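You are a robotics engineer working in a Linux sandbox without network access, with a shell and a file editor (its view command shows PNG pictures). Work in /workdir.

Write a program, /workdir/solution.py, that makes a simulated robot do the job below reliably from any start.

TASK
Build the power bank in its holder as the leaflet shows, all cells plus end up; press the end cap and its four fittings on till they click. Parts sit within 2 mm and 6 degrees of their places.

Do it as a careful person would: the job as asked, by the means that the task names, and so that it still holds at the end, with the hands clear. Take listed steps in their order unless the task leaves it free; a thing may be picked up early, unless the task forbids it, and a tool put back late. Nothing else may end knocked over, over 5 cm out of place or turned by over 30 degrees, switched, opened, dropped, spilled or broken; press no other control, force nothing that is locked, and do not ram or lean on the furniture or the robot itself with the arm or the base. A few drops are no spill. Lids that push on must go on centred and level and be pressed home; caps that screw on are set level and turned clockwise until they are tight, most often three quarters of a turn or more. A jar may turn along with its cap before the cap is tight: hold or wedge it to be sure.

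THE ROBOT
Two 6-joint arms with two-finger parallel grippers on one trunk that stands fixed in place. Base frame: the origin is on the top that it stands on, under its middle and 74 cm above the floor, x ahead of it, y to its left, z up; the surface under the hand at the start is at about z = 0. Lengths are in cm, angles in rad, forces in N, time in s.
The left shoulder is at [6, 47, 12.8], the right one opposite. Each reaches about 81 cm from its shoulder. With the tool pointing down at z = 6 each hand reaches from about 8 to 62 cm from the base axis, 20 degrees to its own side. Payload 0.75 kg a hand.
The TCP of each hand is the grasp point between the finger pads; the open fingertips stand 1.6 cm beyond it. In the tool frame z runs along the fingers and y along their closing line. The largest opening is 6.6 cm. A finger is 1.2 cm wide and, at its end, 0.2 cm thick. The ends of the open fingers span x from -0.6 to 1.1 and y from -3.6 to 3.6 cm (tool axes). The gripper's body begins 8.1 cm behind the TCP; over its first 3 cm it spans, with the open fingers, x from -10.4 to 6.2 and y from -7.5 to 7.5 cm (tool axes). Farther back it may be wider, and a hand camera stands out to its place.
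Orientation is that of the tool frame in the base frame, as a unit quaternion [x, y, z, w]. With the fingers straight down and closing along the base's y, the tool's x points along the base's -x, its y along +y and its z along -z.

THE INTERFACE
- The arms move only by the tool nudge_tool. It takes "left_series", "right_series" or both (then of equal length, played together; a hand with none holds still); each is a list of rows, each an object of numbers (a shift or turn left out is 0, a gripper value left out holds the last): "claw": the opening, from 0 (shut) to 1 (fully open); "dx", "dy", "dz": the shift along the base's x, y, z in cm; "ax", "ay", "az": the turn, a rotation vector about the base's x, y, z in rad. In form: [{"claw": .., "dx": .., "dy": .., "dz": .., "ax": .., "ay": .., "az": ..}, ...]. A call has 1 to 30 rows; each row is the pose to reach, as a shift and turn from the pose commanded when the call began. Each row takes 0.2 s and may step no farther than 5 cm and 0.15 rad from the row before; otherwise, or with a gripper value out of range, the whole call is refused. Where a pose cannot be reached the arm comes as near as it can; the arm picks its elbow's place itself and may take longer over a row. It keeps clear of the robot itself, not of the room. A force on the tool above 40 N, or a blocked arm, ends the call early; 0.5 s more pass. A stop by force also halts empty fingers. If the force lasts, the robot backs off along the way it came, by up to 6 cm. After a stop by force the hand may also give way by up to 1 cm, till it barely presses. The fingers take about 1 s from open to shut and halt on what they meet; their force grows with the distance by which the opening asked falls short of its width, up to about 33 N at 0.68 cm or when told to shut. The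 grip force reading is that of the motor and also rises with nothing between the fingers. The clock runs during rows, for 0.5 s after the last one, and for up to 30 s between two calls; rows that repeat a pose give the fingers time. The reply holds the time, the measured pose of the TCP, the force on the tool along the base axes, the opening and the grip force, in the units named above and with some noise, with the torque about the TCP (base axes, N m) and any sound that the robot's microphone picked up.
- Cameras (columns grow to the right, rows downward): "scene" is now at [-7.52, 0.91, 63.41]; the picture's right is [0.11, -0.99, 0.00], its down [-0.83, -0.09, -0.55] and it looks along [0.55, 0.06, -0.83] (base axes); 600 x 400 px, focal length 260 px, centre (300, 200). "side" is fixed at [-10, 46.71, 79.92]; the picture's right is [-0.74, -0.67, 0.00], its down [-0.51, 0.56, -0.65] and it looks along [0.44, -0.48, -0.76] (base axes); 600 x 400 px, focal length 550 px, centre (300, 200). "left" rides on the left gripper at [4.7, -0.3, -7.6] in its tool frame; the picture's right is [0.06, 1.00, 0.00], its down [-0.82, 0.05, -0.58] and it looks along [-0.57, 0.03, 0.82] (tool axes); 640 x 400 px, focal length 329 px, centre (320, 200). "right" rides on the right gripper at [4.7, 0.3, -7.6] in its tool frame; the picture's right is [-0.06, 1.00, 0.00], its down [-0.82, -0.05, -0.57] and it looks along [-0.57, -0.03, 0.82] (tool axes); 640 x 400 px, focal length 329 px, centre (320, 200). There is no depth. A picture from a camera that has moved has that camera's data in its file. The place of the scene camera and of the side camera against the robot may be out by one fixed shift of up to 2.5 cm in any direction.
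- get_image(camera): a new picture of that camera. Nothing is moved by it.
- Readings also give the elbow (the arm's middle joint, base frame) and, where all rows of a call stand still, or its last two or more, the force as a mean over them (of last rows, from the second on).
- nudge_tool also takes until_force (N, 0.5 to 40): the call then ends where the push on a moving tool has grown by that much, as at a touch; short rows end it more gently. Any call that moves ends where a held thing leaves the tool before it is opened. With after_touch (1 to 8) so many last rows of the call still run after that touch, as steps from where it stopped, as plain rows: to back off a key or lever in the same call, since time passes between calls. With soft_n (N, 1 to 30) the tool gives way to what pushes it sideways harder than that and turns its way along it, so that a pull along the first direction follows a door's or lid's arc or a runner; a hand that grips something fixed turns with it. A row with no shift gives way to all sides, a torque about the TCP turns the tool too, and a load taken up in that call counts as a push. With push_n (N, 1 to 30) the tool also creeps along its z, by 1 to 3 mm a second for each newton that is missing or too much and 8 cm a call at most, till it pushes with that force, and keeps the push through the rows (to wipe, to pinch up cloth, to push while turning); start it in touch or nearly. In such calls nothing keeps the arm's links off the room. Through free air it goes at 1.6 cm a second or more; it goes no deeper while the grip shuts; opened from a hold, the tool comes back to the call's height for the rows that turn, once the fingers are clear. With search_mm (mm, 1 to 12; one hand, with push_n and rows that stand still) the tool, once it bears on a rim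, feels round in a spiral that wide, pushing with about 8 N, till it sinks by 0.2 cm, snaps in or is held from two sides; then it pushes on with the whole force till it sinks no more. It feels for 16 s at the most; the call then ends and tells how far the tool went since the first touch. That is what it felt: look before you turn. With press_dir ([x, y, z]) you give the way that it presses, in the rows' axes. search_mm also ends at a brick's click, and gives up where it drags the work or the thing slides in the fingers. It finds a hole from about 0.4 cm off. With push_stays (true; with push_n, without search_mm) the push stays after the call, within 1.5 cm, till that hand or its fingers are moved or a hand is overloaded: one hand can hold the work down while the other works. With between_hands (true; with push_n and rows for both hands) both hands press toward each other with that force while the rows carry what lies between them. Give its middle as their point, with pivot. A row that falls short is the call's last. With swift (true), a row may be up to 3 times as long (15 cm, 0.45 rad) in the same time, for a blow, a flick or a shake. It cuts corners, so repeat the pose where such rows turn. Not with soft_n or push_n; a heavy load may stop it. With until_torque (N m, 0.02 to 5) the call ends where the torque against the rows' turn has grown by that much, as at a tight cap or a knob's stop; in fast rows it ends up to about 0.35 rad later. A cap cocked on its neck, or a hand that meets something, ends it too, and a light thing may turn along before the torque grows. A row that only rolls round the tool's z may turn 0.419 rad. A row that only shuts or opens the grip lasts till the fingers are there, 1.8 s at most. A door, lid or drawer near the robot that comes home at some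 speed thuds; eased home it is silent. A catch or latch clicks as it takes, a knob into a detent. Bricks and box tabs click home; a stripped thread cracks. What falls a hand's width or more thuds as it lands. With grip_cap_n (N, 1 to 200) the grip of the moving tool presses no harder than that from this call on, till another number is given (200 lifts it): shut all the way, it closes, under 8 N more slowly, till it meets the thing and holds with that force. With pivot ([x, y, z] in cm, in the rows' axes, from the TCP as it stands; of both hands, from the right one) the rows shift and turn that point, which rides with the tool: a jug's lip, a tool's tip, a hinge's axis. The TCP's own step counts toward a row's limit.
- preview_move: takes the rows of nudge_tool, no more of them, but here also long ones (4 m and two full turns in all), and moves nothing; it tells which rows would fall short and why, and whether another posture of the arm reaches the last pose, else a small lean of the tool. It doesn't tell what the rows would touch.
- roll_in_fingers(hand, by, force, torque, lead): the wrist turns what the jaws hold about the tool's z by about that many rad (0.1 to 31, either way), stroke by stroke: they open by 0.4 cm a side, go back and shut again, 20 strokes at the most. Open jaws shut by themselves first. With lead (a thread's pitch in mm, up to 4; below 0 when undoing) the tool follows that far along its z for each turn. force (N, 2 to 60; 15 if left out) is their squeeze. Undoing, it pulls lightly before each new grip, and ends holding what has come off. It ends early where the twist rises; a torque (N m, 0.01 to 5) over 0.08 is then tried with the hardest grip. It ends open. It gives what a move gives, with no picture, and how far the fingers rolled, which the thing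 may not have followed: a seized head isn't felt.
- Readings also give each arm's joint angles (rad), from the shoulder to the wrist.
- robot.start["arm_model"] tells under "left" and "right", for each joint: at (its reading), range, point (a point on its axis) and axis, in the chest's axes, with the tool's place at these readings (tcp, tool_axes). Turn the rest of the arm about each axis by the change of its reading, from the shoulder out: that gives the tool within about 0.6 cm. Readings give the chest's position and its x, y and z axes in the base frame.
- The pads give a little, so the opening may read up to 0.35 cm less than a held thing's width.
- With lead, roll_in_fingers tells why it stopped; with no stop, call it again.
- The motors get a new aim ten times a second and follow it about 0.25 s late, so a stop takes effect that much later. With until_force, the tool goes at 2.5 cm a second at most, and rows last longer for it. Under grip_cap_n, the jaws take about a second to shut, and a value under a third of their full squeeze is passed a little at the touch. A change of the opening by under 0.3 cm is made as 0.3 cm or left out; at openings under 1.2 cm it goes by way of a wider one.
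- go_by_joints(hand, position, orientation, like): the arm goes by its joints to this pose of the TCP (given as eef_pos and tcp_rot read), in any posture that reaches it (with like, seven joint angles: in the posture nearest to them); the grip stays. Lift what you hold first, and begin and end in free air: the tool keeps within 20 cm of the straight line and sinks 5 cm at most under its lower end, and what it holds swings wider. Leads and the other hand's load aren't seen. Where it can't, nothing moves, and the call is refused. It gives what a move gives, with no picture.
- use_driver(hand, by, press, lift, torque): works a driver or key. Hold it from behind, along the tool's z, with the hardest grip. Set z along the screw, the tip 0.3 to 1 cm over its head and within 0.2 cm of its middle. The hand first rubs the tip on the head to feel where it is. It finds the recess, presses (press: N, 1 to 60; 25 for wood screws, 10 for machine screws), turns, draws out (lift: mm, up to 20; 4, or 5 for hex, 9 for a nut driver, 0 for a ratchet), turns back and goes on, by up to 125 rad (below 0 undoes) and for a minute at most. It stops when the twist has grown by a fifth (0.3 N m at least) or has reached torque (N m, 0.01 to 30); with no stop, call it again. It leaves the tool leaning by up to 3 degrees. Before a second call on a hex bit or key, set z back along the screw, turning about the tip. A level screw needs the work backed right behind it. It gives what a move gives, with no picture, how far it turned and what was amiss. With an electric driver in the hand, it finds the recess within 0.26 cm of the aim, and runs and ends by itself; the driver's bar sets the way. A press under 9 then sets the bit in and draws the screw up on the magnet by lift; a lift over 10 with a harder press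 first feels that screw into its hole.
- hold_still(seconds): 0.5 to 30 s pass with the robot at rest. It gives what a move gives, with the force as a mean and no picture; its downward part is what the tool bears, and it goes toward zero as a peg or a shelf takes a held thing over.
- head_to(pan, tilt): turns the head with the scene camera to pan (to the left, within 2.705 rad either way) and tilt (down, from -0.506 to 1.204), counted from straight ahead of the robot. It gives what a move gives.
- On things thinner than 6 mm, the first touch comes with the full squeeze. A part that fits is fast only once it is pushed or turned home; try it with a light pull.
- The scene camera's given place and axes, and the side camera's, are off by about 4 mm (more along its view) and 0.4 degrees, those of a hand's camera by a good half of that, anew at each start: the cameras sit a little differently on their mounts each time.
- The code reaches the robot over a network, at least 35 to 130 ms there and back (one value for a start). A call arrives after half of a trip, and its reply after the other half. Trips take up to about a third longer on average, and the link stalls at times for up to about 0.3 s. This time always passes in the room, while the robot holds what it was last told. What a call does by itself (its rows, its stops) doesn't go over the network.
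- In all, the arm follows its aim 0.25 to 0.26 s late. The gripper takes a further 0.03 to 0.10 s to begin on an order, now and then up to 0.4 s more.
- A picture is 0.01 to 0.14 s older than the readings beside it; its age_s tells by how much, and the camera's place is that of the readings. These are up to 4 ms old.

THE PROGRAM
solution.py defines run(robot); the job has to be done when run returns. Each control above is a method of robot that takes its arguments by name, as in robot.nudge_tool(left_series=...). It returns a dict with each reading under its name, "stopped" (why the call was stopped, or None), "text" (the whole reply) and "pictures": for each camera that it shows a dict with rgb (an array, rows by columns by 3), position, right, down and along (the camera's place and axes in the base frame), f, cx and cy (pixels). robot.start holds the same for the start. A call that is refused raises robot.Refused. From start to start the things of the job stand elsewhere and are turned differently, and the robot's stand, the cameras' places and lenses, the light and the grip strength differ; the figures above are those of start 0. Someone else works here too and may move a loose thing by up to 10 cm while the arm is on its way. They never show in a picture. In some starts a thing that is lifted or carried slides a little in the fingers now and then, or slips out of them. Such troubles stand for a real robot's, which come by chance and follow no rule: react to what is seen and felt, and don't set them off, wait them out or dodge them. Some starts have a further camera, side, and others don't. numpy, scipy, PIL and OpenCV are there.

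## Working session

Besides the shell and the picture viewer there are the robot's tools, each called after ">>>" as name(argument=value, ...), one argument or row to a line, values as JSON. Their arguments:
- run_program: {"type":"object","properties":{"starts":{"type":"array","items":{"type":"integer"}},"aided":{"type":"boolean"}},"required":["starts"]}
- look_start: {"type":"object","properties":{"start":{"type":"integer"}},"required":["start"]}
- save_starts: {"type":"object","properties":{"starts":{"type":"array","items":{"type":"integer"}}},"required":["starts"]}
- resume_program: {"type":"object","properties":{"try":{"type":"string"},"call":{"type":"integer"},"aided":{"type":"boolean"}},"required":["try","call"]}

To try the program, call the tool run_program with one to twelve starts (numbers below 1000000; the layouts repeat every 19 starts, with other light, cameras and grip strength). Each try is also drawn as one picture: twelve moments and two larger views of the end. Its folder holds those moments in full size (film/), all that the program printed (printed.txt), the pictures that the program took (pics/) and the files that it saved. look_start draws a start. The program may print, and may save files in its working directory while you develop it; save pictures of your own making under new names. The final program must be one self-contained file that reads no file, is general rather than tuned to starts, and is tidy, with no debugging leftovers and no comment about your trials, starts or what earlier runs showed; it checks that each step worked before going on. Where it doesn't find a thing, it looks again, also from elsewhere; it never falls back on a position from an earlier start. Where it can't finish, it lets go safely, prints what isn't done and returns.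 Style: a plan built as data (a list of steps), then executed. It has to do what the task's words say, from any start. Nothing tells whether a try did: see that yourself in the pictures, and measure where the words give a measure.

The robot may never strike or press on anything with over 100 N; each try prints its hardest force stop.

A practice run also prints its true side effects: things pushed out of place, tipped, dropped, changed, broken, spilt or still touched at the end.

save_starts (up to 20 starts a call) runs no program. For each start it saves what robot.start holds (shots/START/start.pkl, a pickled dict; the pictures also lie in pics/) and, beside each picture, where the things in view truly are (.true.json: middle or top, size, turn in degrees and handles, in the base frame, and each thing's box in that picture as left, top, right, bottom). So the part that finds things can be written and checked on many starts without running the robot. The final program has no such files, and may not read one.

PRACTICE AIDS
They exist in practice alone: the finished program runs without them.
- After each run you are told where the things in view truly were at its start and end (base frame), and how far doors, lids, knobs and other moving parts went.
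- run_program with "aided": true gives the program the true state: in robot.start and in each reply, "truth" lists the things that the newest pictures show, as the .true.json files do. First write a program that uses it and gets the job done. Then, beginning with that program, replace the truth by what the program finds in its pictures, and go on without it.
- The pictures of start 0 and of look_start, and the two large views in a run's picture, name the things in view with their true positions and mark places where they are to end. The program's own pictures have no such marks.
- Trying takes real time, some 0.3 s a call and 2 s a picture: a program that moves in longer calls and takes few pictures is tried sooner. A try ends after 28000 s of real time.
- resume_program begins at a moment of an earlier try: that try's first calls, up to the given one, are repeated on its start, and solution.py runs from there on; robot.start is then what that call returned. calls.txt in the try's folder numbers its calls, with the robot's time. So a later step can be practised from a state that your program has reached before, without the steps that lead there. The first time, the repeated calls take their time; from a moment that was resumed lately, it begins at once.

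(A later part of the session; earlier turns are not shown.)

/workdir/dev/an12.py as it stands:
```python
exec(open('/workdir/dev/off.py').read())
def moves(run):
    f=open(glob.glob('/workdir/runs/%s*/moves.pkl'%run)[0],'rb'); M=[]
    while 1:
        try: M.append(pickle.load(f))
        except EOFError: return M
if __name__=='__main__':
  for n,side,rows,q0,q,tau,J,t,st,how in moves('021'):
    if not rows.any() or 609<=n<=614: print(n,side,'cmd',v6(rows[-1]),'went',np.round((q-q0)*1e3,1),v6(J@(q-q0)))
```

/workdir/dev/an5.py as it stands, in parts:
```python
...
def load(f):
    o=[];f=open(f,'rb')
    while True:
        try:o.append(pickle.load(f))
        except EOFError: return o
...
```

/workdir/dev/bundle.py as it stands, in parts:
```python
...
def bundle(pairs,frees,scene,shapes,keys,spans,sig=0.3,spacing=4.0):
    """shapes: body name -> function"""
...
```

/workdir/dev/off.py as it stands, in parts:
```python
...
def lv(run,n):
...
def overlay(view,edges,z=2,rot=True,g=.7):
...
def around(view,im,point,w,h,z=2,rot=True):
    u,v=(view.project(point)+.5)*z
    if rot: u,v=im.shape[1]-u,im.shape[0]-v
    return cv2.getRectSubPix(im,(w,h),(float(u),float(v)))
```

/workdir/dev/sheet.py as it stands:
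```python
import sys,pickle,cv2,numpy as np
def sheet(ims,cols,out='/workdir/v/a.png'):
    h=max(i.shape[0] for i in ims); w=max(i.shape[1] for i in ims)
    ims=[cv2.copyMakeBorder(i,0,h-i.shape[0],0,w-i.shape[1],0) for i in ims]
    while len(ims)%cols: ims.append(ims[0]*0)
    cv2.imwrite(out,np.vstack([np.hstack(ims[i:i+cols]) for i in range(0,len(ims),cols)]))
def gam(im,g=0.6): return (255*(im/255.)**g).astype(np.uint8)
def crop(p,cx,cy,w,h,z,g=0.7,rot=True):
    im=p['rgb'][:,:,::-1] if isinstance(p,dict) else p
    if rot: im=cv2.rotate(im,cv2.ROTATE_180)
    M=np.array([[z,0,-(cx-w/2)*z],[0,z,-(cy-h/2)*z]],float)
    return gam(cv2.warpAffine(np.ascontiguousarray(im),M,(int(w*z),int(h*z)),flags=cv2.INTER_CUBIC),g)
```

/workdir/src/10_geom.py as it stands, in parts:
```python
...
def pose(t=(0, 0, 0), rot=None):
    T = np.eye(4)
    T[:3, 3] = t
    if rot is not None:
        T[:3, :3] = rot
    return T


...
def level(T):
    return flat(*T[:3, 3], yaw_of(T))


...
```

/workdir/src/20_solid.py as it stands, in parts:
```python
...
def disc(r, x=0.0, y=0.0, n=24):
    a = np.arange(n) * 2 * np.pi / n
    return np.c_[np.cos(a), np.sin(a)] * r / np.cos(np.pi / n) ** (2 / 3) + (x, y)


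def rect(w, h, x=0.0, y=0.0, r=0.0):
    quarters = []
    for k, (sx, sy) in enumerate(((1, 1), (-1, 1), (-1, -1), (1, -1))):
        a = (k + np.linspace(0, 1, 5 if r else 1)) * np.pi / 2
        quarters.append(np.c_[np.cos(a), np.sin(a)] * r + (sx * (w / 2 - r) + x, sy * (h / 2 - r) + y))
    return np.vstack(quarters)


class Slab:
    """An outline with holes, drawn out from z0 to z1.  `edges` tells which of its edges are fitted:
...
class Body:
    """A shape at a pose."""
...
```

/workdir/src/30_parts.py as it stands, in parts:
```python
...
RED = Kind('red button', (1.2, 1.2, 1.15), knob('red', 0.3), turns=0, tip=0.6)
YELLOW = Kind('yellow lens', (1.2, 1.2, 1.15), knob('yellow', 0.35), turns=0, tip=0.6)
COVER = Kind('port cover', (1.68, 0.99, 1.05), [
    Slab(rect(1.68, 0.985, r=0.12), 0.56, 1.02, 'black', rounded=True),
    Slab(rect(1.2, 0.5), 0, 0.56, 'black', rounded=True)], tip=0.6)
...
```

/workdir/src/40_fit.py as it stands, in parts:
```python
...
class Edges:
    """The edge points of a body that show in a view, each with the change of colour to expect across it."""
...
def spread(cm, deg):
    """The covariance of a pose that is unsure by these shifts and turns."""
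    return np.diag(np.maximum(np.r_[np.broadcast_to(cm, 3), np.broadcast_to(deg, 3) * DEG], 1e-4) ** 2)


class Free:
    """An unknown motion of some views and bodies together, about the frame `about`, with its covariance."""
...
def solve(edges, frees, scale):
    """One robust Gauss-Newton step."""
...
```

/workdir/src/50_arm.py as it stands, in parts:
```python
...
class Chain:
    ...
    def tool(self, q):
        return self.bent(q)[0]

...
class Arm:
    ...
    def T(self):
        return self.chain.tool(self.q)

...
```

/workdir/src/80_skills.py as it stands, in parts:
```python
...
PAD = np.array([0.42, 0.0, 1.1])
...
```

View /workdir/v/a.png

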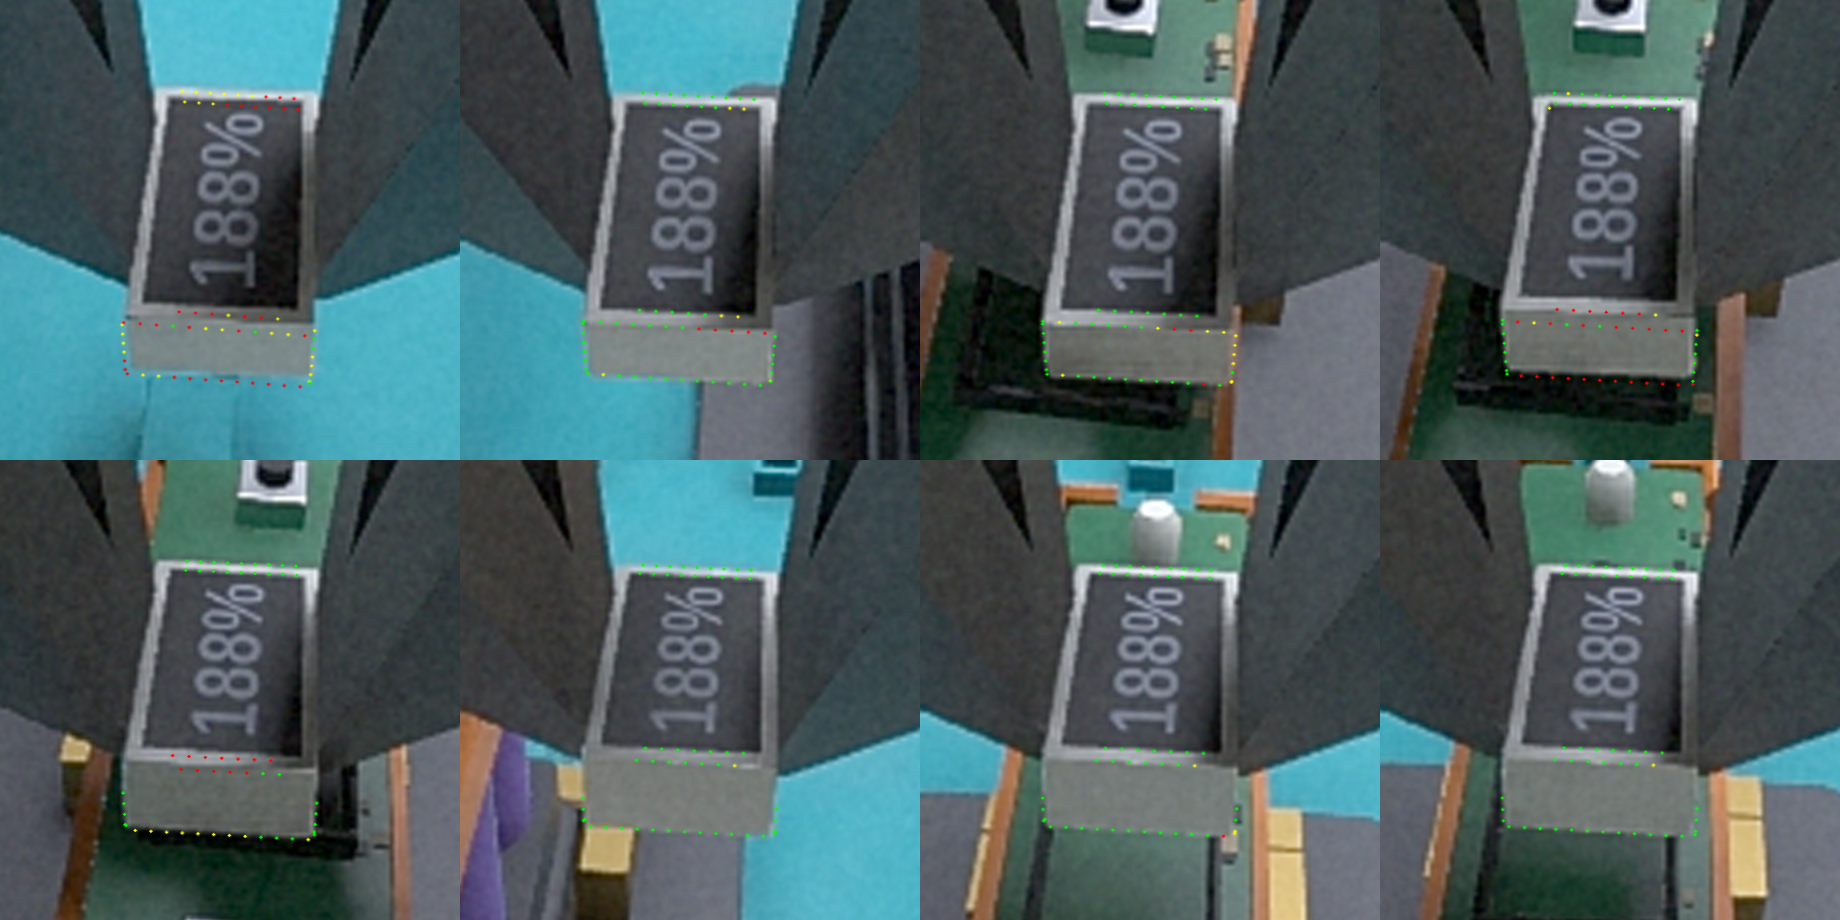

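```bash
cd /workdir && cat > dev/an13.py <<'P'
__name__='x'
exec(open('/workdir/dev/an12.py').read())
M=moves('021')
for a,b in ((761,779),(824,841),(872,889),(920,937)):
    lag=np.zeros(6); L=[];Tq=[]
    for n,side,rows,q0,q,tau,J,t,st,how in M:
        if a<=n<=b:
            lag=lag+np.linalg.solve(J,rows[-1])-(q-q0); L.append(lag); Tq.append(tau)
            if a==761 or a==920: print(n,np.round(lag*1e3,1),tau)
    L=np.array(L);Tq=np.array(Tq)
    print('kp',[round(np.polyfit(L[:,k],Tq[:,k],1)[0]) for k in range(6)],'Jz',J[2])
P
python3 dev/an13.py
```

```text
761 [-4.7  1.9  3.1  1.4 -0.9  0.4] [ 0.38 -2.72 -2.64  0.23 -0.71  0.  ]
762 [-2.2  0.8  1.4  1.3  1.8  2.4] [ 0.01 -2.88 -2.4   0.12 -0.45  0.09]
763 [ 0.5 -1.4  4.2  0.  -2.9  5. ] [-0.02 -1.45  0.58  0.07  1.39  0.03]
764 [ 0.7 -1.3  5.4  0.  -4.2  5.2] [-0.04 -2.15  0.06  0.09  1.3   0.02]
765 [ 0.3  1.5  4.7  1.2 -2.3  4.4] [-0.24 -8.   -7.52  0.08 -2.22  0.02]
766 [ 0.2  1.9  8.9  1.3 -7.   4. ] [-0.25 -7.83 -7.43  0.05 -2.17  0.01]
767 [  0.1   2.4  13.2   1.3 -11.7   3.7] [ 0.4  -7.55 -6.17  0.27 -1.23  0.02]
768 [  0.1   2.3  18.4   1.4 -16.8   3.4] [ 0.33 -8.5  -6.89  0.29 -1.35  0.02]
769 [  0.    4.8  15.5   1.4 -16.4   3.2] [-0.58 -8.76 -6.94  0.04 -1.31  0.  ]
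770 [  0.    7.   16.8   2.  -17.9   4.2] [-0.62 -8.2  -5.38 -0.06 -0.21  0.03]
771 [ -0.6  10.4  15.8   3.3 -16.5   0.4] [-0.34 -9.62 -6.98  0.12 -0.86  0.06]
772 [ -0.   13.1  15.9   1.9 -16.8   1. ] [ 0.3  -9.9  -7.58  0.31 -1.23  0.06]
773 [-0.3 20.4  7.9  2.2 -7.8  0.6] [ -0.21 -10.48  -8.36   0.06  -1.67  -0.  ]
774 [ 0.2 23.1  8.2  0.8 -8.4  1.2] [  0.15 -11.23  -7.97   0.27  -0.93   0.06]
775 [-0.1 26.3  7.3  2.  -6.9  0.4] [ -0.36 -11.58  -8.55   0.02  -1.3    0.01]
776 [ -0.2  26.9  11.4   2.1 -11.5   0. ] [ -0.11 -11.67  -7.5    0.15  -0.38   0.02]
777 [  0.6  27.6  15.1   0.1 -15.5   1. ] [ -0.08 -11.14  -6.06   0.19   0.61   0.02]
778 [-0.4 27.5  8.6  2.7 -7.4 -0.1] [ 0.01 -8.85 -3.12  0.15  1.75  0.01]
779 [-0.5 -5.4  7.8  5.7  0.4 -2. ] [-0.91 -2.97 -2.85 -0.23 -0.72  0.01]
kp [-70, -238, -274, -54, 21, 0] Jz [  0.   -52.61 -33.21   2.45  -3.21   0.  ]
kp [-202, -355, -295, -54, 23, -12] Jz [  0.   -52.61 -33.21   2.45  -3.21   0.  ]
kp [-84, -126, -142, -16, 82, -3] Jz [  0.   -52.61 -33.21   2.45  -3.21   0.  ]
920 [ 0.1  2.7 -7.5  0.   4.9  0. ] [-1.14 -1.95 -6.38 -0.21 -4.73  0.03]
921 [ 0.3  4.  -9.2  0.   5.2  0. ] [-0.07 -1.52 -6.03  0.11 -4.6   0.01]
922 [ 0.4  5.8 -6.7  0.1  0.9 -0.4] [-0.24  1.32 -0.76 -0.13 -1.32 -0.02]
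923 [ 0.4  6.3 -1.9  0.3 -4.4 -1. ] [-0.21 -0.11 -2.37 -0.04 -1.92  0.04]
924 [ 0.5  5.9  2.3  1.  -6.2 -1.4] [-1.03 -2.08 -5.79 -0.21 -4.09 -0.01]
925 [ 0.8 10.1 -1.1  0.2 -2.6 -1.1] [-0.63 -3.16 -6.93 -0.01 -4.59  0.01]
926 [ 0.7 11.9  0.1  0.9 -3.8 -1.6] [-0.33 -3.51 -6.79  0.1  -4.26  0.01]
927 [ 1.1 14.1  0.9 -0.4 -4.3 -1.3] [-0.54 -3.56 -6.56  0.01 -4.03  0.04]
928 [ 0.2 15.2  3.8  2.4 -6.8 -3. ] [-0.4  -4.05 -6.73  0.05 -3.9   0.03]
929 [ 0.5 19.5  0.7  1.7 -3.4 -4.2] [-0.4  -5.13 -7.16  0.06 -3.77  0.05]
930 [ 1.1 21.8  0.9  0.3 -3.6 -3.6] [-0.52 -4.51 -6.87  0.05 -3.79  0.03]
931 [ 1.1 23.8  2.4  1.  -5.  -4.1] [-0.64 -5.77 -7.33  0.05 -3.59  0.02]
932 [ 0.9 25.3  4.5  1.8 -6.7 -4.8] [-0.43 -5.61 -6.88  0.07 -3.24  0.05]
933 [ 0.9 29.4  1.6  1.5 -1.5 -3.4] [-0.4  -6.63 -7.65  0.05 -3.47 -0.01]
934 [ 0.5 32.1  1.7  2.2 -2.4 -4.2] [-0.21 -6.66 -7.53  0.11 -3.33  0.  ]
935 [ 1.4 32.9  4.9  0.2 -5.8 -3.3] [ 0.13 -6.42 -7.39  0.26 -3.3   0.  ]
936 [ 1.3 32.4 -0.5  0.   0.1 -2.8] [-0.03 -4.41 -4.41  0.08 -1.89 -0.  ]
937 [ 0.8 32.6 -1.5  1.3  4.6 -3.3] [-0.54 -2.   -3.46 -0.07 -1.93 -0.01]
kp [288, -154, -244, 24, 27, -3] Jz [  0.   -52.61 -33.21   2.45  -3.21   0.  ]
```

```bash
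cd /workdir && cat > dev/an11.py <<'P'
exec(open('/workdir/dev/off.py').read())
ims=[]
for n,k in ((788,RED),(791,RED),(798,RED),(844,RED),(846,RED),(850,YELLOW),(853,YELLOW),(860,YELLOW),(892,YELLOW),(894,YELLOW),(898,COVER),(901,COVER),(908,COVER),(940,COVER),(942,COVER)):
    v=lv('021',n); g=v.held or min([t for t in v.things if t.kind is k],key=lambda t:np.linalg.norm(t.pos-v.tool[:3,3]))
    im=overlay(v,[Edges(v,g,v.things)],z=5); ims.append(around(v,im,g.middle,330,330,z=5))
sheet(ims,5)
P
python3 dev/an11.py; cat dev/bundle.py
```

```text
from scipy.spatial import cKDTree
def dense(slabs,eye):
    f=[s.samples(eye,0.02) for s in slabs]; return np.vstack([a for a,b in f]),np.vstack([b for a,b in f])
def bundle(pairs,frees,scene,shapes,keys,spans,sig=0.3,spacing=4.0):
    """shapes: body name -> function"""
    D0={k:D[k] for k in keys}
    for span in spans:
        for b in {b for v,b in pairs}: b.slabs=shapes[b.name]()
        edges=[Edges(v,b,scene(v) if callable(scene) else scene,spacing) for v,b in pairs]; edges=[e for e in edges if len(e)]
        pert={}
        for k in keys:
            D[k]+=0.01; pert[k]={n:f() for n,f in shapes.items()}; D[k]-=0.01
        n=len(keys); m=6*len(frees)
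        sigma=np.r_[np.concatenate([np.diag(f.weight)**-.5 for f in frees]),np.full(n,sig)]
        H=np.diag(sigma**-2.); g=np.r_[np.concatenate([f.x for f in frees]),[D[k]-D0[k] for k in keys]]/sigma**2
        errs=[]
        for e in edges:
            e.measure(span); err,bm=e.misfit()
            J=np.zeros((len(e),m+n))
            for i,f in enumerate(frees):
                s=(e.body in f.members)-(e.view in f.members)
                if s: J[:,6*i:6*i+6]=bm@adjoint(inv(e.view.T)@f.about)*s
            eye=apply(inv(e.body.T),e.view.pos); Rc=(inv(e.view.T)@e.body.T)[:3,:3]
            for j,k in enumerate(keys):
                sl=[a for a,b in zip(pert[k][e.body.name],e.body.slabs) if not(a.a.shape==b.a.shape and np.allclose(a.a,b.a) and a.z0==b.z0 and a.z1==b.z1)]
                if not sl: continue
                p,w=dense(pert[k][e.body.name],eye)
                i=cKDTree(np.c_[p,w*0.05]).query(np.c_[e.p,e.way*0.05])[1]
                dp=p[i]-e.p; dp-=w[i]*(dp*w[i]).sum(1)[:,None]
                J[:,m+j]=((dp/0.01)@Rc.T*bm[:,:3]).sum(1)
            sc=span*0.45
            w=e.sure*e.trust/(1+(err/sc)**2)**2/max(sc,1)**2
            H+=J.T@(J*w[:,None]); g+=J.T@(w*err); errs.append(np.abs(err[e.sure>0]))
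        C=np.linalg.inv(H); dx=-C@g
        for i,f in enumerate(frees): f.advance(dx[6*i:6*i+6])
        for j,k in enumerate(keys): D[k]+=dx[m+j]
    print('median err',np.median(np.concatenate(errs)).round(3),' '.join(f'{k}={D[k]:.3f}({np.sqrt(C[m+j,m+j]):.3f})' for j,k in enumerate(keys)))
    for b in {b for v,b in pairs}: b.slabs=shapes[b.name]()
```

View /workdir/v/a.png

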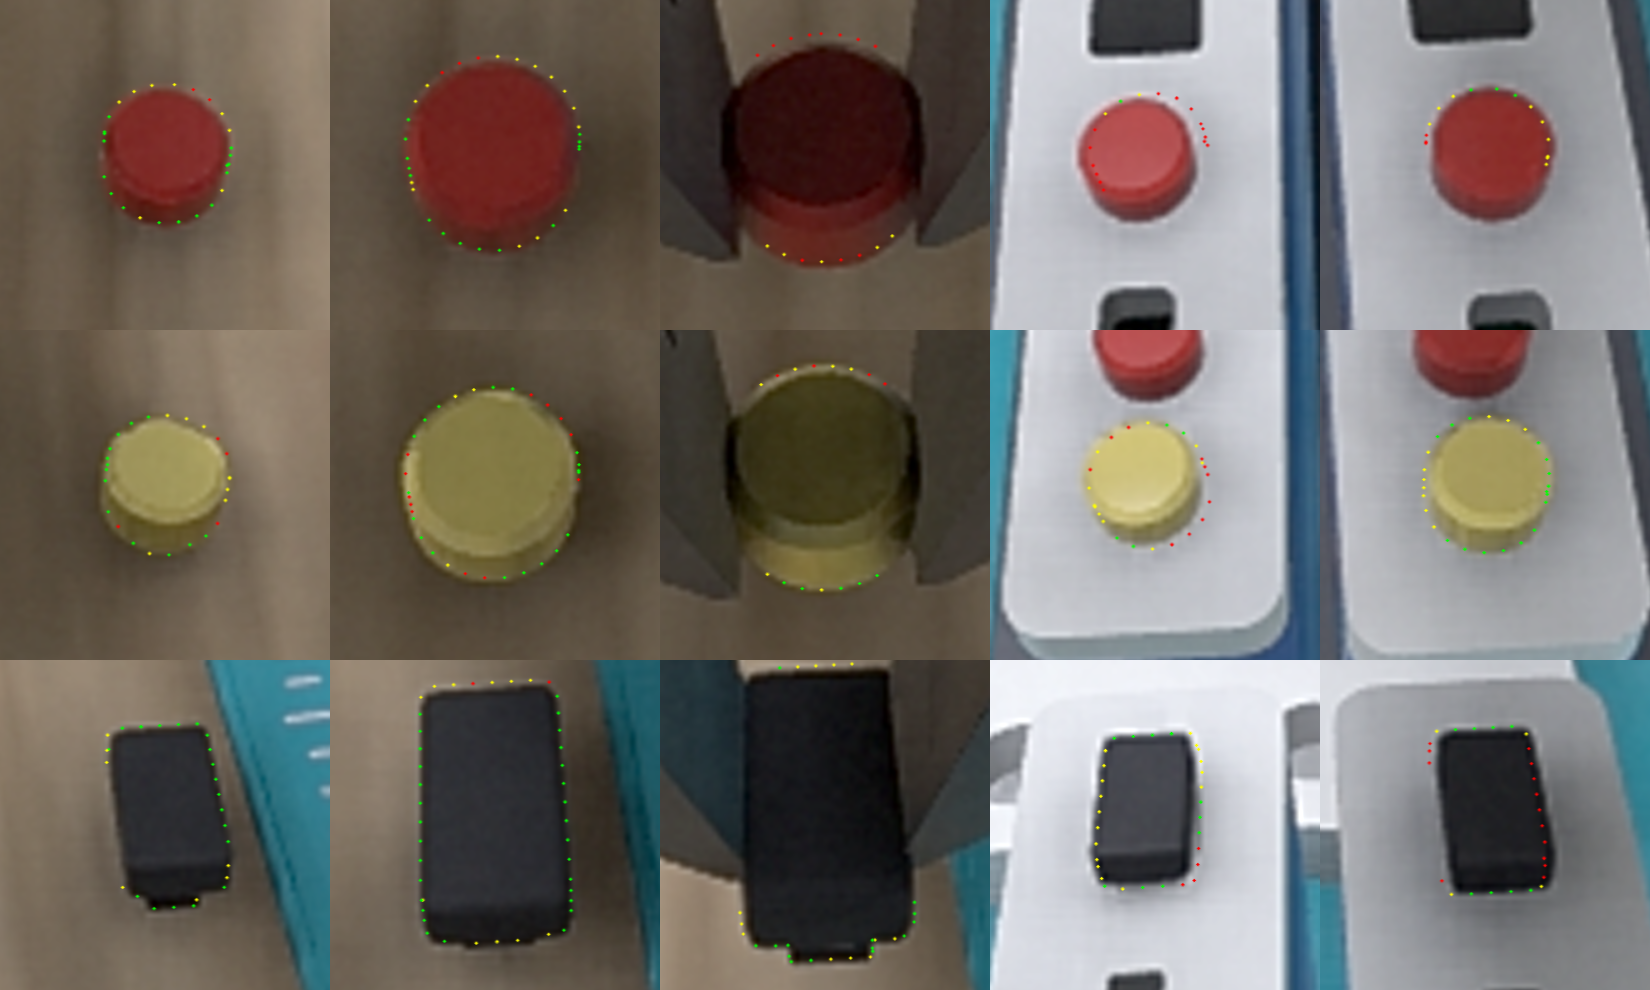

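```bash
cd /workdir && cat > dev/dims.py <<'P'
exec(open('/workdir/dev/off.py').read()); exec(open('/workdir/dev/bundle.py').read())
def group(run,ns,kind,floor=None,pick=None):
    vs=[lv(run,n) for n in ns]; last=vs[-1]
    t=min([t for t in last.things if t.kind is kind],key=lambda t:np.linalg.norm(t.pos-last.tool[:3,3]))
    b=Body(kind.slabs,level(t.T)); b.name=kind.name
    if floor is not None: b.T[2,3]=floor
    sc=[x for x in last.things if x is not t]+[b]
    for v in vs: v.scene=sc
    return [(v,b) for v in vs],[Free([b],b.T,spread((.2,.2,.02 if floor is not None else .2),(.2,.2,2*(kind.turns>0))))]+[Free([v],v.T,spread(.02,.05)) for v in vs]
def held(run,ns,kind,sig=.04):
    P,F=[],[]
    for n in ns:
        v=lv(run,n); b=Body(kind.slabs,v.held.T); b.name=kind.name; v.scene=[x for x in v.things if x is not v.held]+[b]
        P.append((v,b)); F.append(Free([b],v.tool@pose(PAD),spread((sig,.03,sig),(.4,1.5,.4))))
    return P,F
def go(groups,shapes,keys):
    P=sum([g[0] for g in groups],[]); F=sum([g[1] for g in groups],[])
    bundle(P,F,lambda v:v.scene,shapes,keys,(4,3,2,2,2,2,2),spacing=2.0); return P
if __name__=='__main__':
    D=dict(r=.6,z0=.55,z1=1.05,cx=1.68,cy=.985,c0=.56,c1=1.02,sx=1.2,sy=.5)
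    kn=lambda c,s:lambda:[Slab(disc(D['r']),D['z0'],D['z1'],c,rounded=True),Slab(disc(s,n=12),0,D['z0'],c,rounded=True)]
    S={'red button':kn('red',.3),'yellow lens':kn('yellow',.35),'port cover':lambda:[Slab(rect(D['cx'],D['cy'],r=.12),D['c0'],D['c1'],'black',rounded=True),Slab(rect(D['sx'],D['sy']),0,D['c0'],'black',rounded=True)]}
    go([group('021',(786,788,791),RED,0),held('021',(798,),RED)],S,['r','z0','z1'])
    go([group('021',(848,850,853),YELLOW,0),held('021',(860,),YELLOW)],S,['r','z0','z1'])
    go([group('021',(786,788,791),RED,0),held('021',(798,),RED),group('021',(848,850,853),YELLOW,0),held('021',(860,),YELLOW),group('021',(844,846),RED),group('021',(892,894),YELLOW)],S,['r','z0','z1'])
    go([group('021',(896,898,901),COVER,0),held('021',(908,),COVER),group('021',(940,942),COVER)],S,['cx','cy','c0','c1','sx','sy'])
P
python3 dev/dims.py; python3 - <<'P'
import json,glob
seen={}
for f in glob.glob('/workdir/shots/*/pics/*.true.json'):
    d=json.load(open(f)); d=d['things'] if isinstance(d,dict) else d
    for t in d:
        seen.setdefault(t['name'],set()).add((tuple(t['size']),t.get('tilt',0)))
for k,v in seen.items(): print(k,sorted(v))
print(t)
P
```

```text
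median err 0.1 r=0.587(0.007) z0=0.456(0.075) z1=1.000(0.069)
median err 0.287 r=0.591(0.007) z0=0.510(0.061) z1=1.022(0.053)
median err 0.132 r=0.587(0.004) z0=0.485(0.044) z1=1.030(0.040)
median err 0.112 cx=1.682(0.035) cy=0.978(0.008) c0=0.606(0.055) c1=1.041(0.051) sx=1.167(0.064) sy=0.495(0.018)
purple cell [((1.8, 1.8, 6.5), 0), ((1.8, 1.8, 6.5), 90)]
orange cell spacer [((12.6, 2.4, 1.4), 0), ((12.6, 2.4, 1.4), 3), ((12.6, 2.4, 1.4), 7)]
contact strip [((11.2, 1.1, 0.3), 0)]
green charge board [((11.8, 2.0, 0.8), 0)]
charge gauge [((2.0, 1.2, 0.6), 0)]
blue aluminium sleeve [((13.1, 2.9, 7.1), 0)]
white end cap [((13.1, 2.9, 1.0), 0)]
rubber port cover [((1.7, 1.0, 1.1), 0), ((1.7, 1.0, 1.1), 9), ((1.7, 1.0, 1.1), 60), ((1.7, 1.0, 1.1), 90)]
red power button [((1.2, 1.2, 1.2), 0)]
yellow torch lens [((1.2, 1.2, 1.2), 0)]
power bank base [((13.1, 2.9, 2.4), 0)]
steel bank holder [((17.0, 8.0, 2.0), 0)]
teal parts mat [((68.0, 28.0, 1.0), 0)]
white cell rack [((12.4, 9.2, 1.5), 0)]
power bank leaflet [((42.0, 19.3, 26.5), 0)]
{'name': 'yellow torch lens', 'centre': [21.1, 9.7, 0.6], 'size': [1.2, 1.2, 1.2], 'yaw': -138.0, 'tilt': 0, 'foot_top_z': [0.0, 1.2]}
```

```bash
cd /workdir && python3 - <<'P'
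import json,glob
for name in ('spacer','sleeve','cover','strip','board','gauge','end cap','base','red','yellow'):
    out=[]
    for s in range(19):
        S=set()
        for f in glob.glob('/workdir/shots/%d/pics/*.true.json'%s):
            d=json.load(open(f)); d=d['things'] if isinstance(d,dict) else d
            for t in d:
                if name in t['name']: S.add((round(t['centre'][0]),round(t['centre'][1]),t['centre'][2],int(t['yaw'])) if name in('cover','spacer','sleeve','red','yellow') else int(t['yaw']))
        out.append('%d:'%s+''.join(str(x).replace(' ','') for x in S))
    print(name,' '.join(out))
P
```

```text
spacer 0:(33,32,1.0,-105) 1:(34,37,1.0,-36) 2:(25,26,1.0,8) 3:(30,24,1.0,-88) 4:(29,33,0.9,-4) 5:(40,25,1.0,91) 6:(35,33,1.0,60) 7:(38,25,1.0,102) 8:(35,31,1.0,39) 9:(33,28,1.0,177) 10:(25,29,1.0,-2) 11:(39,27,1.0,97) 12:(40,24,1.0,-88) 13:(33,31,1.0,44) 14:(32,29,1.0,154) 15:(37,27,1.0,167) 16:(33,27,1.0,179) 17:(27,24,1.0,83) 18:(41,30,1.0,81)
sleeve 0:(43,-7,3.8,-66) 1:(45,-13,3.8,-115) 2:(44,-10,3.8,-89) 3:(35,-10,3.8,78) 4:(33,-17,3.8,88) 5:(35,-22,3.8,-92) 6:(45,-22,3.8,-92) 7:(45,-22,3.8,-92) 8:(47,-7,3.8,101) 9:(45,-22,3.8,-92) 10:(35,-21,3.8,-69) 11:(45,-19,3.8,58) 12:(47,-16,3.8,116) 13:(48,-14,3.8,-94) 14:(44,-19,3.8,-92) 15:(47,-15,3.8,-108) 16:(45,-22,3.8,-92) 17:(35,-22,3.8,-92) 18:(49,-10,3.8,90)
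cover 0:(20,4,0.9,-1)(18,-1,0.6,-4) 1:(26,-17,0.9,107)(22,-9,0.9,-102) 2:(14,-24,0.6,63)(26,-19,0.9,-81) 3:(14,-1,0.9,127)(14,-12,0.9,31) 4:(7,-15,0.6,136)(12,-22,0.9,138) 5:(12,-18,0.9,-178)(1,-18,0.6,-102) 6:(15,-14,0.6,-34)(23,-24,0.9,2) 7:(19,-17,0.6,-163)(11,-21,0.6,-138) 8: 9:(21,-11,0.6,85)(28,-21,0.9,-124) 10:(16,-19,0.9,167)(20,-26,0.9,-74) 11:(16,-12,0.6,36)(23,-26,0.9,-119) 12:(23,-4,0.9,108)(24,-21,0.9,-74) 13:(21,-7,0.5,104)(13,-19,0.6,-69) 14:(23,-5,0.9,-110)(26,-20,0.9,-25) 15:(13,-20,0.6,-120)(15,-1,0.6,118) 16:(24,-25,0.9,84)(24,-21,0.9,133) 17:(12,-20,0.9,138)(12,-15,0.9,137) 18:(22,3,0.9,-94)(21,-11,0.6,-94)
strip 0:-92 1:-92 2:-92 3:-92 4:-92 5:-92 6:-92 7:-92 8:-92 9:-92 10:-92 11:-92 12:-92 13:-92 14:-92 15:-92 16:-92 17:-92 18:-92
board 0:-88 1:-88 2:-88 3:-88 4:-88 5:-88 6:-88 7:-88 8:-88 9:-88 10:-88 11:-88 12:-88 13:-88 14:-88 15:-88 16:-88 17:-88 18:-88
gauge 0:-90 1:-90 2:-90 3:-90 4:-90 5:-90 6:-90 7:-90 8: 9:-90 10:-90 11:-90 12:-90 13:-90 14:-90 15:-90 16:-90 17:-90 18:-90
end cap 0:-90 1:-90 2:-90 3:-90 4:-90 5:-90 6:-90 7:-90 8:-90 9:-90 10:-90 11:-90 12:-90 13:-90 14:-90 15:-90 16:-90 17:-90 18:-90
base 0: 1: 2: 3: 4:-90 5: 6:-90 7: 8:-90 9: 10: 11: 12: 13:-90 14:-90 15: 16: 17: 18:-90
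red 0:(28,-20,0.9,-126) 1:(21,-18,0.6,-90) 2:(27,-26,0.9,174) 3:(3,-16,0.6,97) 4: 5:(7,6,0.6,-84) 6: 7:(28,-26,0.9,88) 8: 9:(24,0,0.9,117) 10:(17,-12,0.9,-10) 11:(29,-23,0.9,66) 12:(10,-1,0.6,-27) 13:(14,-10,0.6,-73) 14: 15:(28,-18,0.9,136) 16:(21,-8,0.6,-28) 17:(15,-24,0.9,-76) 18:(16,7,0.6,95)
yellow 0:(24,-4,0.9,-32) 1:(21,10,0.6,-138) 2:(19,-13,0.6,11) 3:(0,-16,0.6,-71) 4:(4,-23,0.6,2) 5:(17,-26,0.9,-104) 6:(16,-23,0.6,-148) 7:(25,-14,0.9,-168) 8: 9:(13,-13,0.6,-160) 10:(10,-6,0.6,32) 11:(21,-1,0.6,-57) 12:(24,-9,0.9,0) 13: 14: 15:(24,-9,0.9,-115) 16:(19,6,0.6,110) 17:(17,-18,0.9,11) 18:
```

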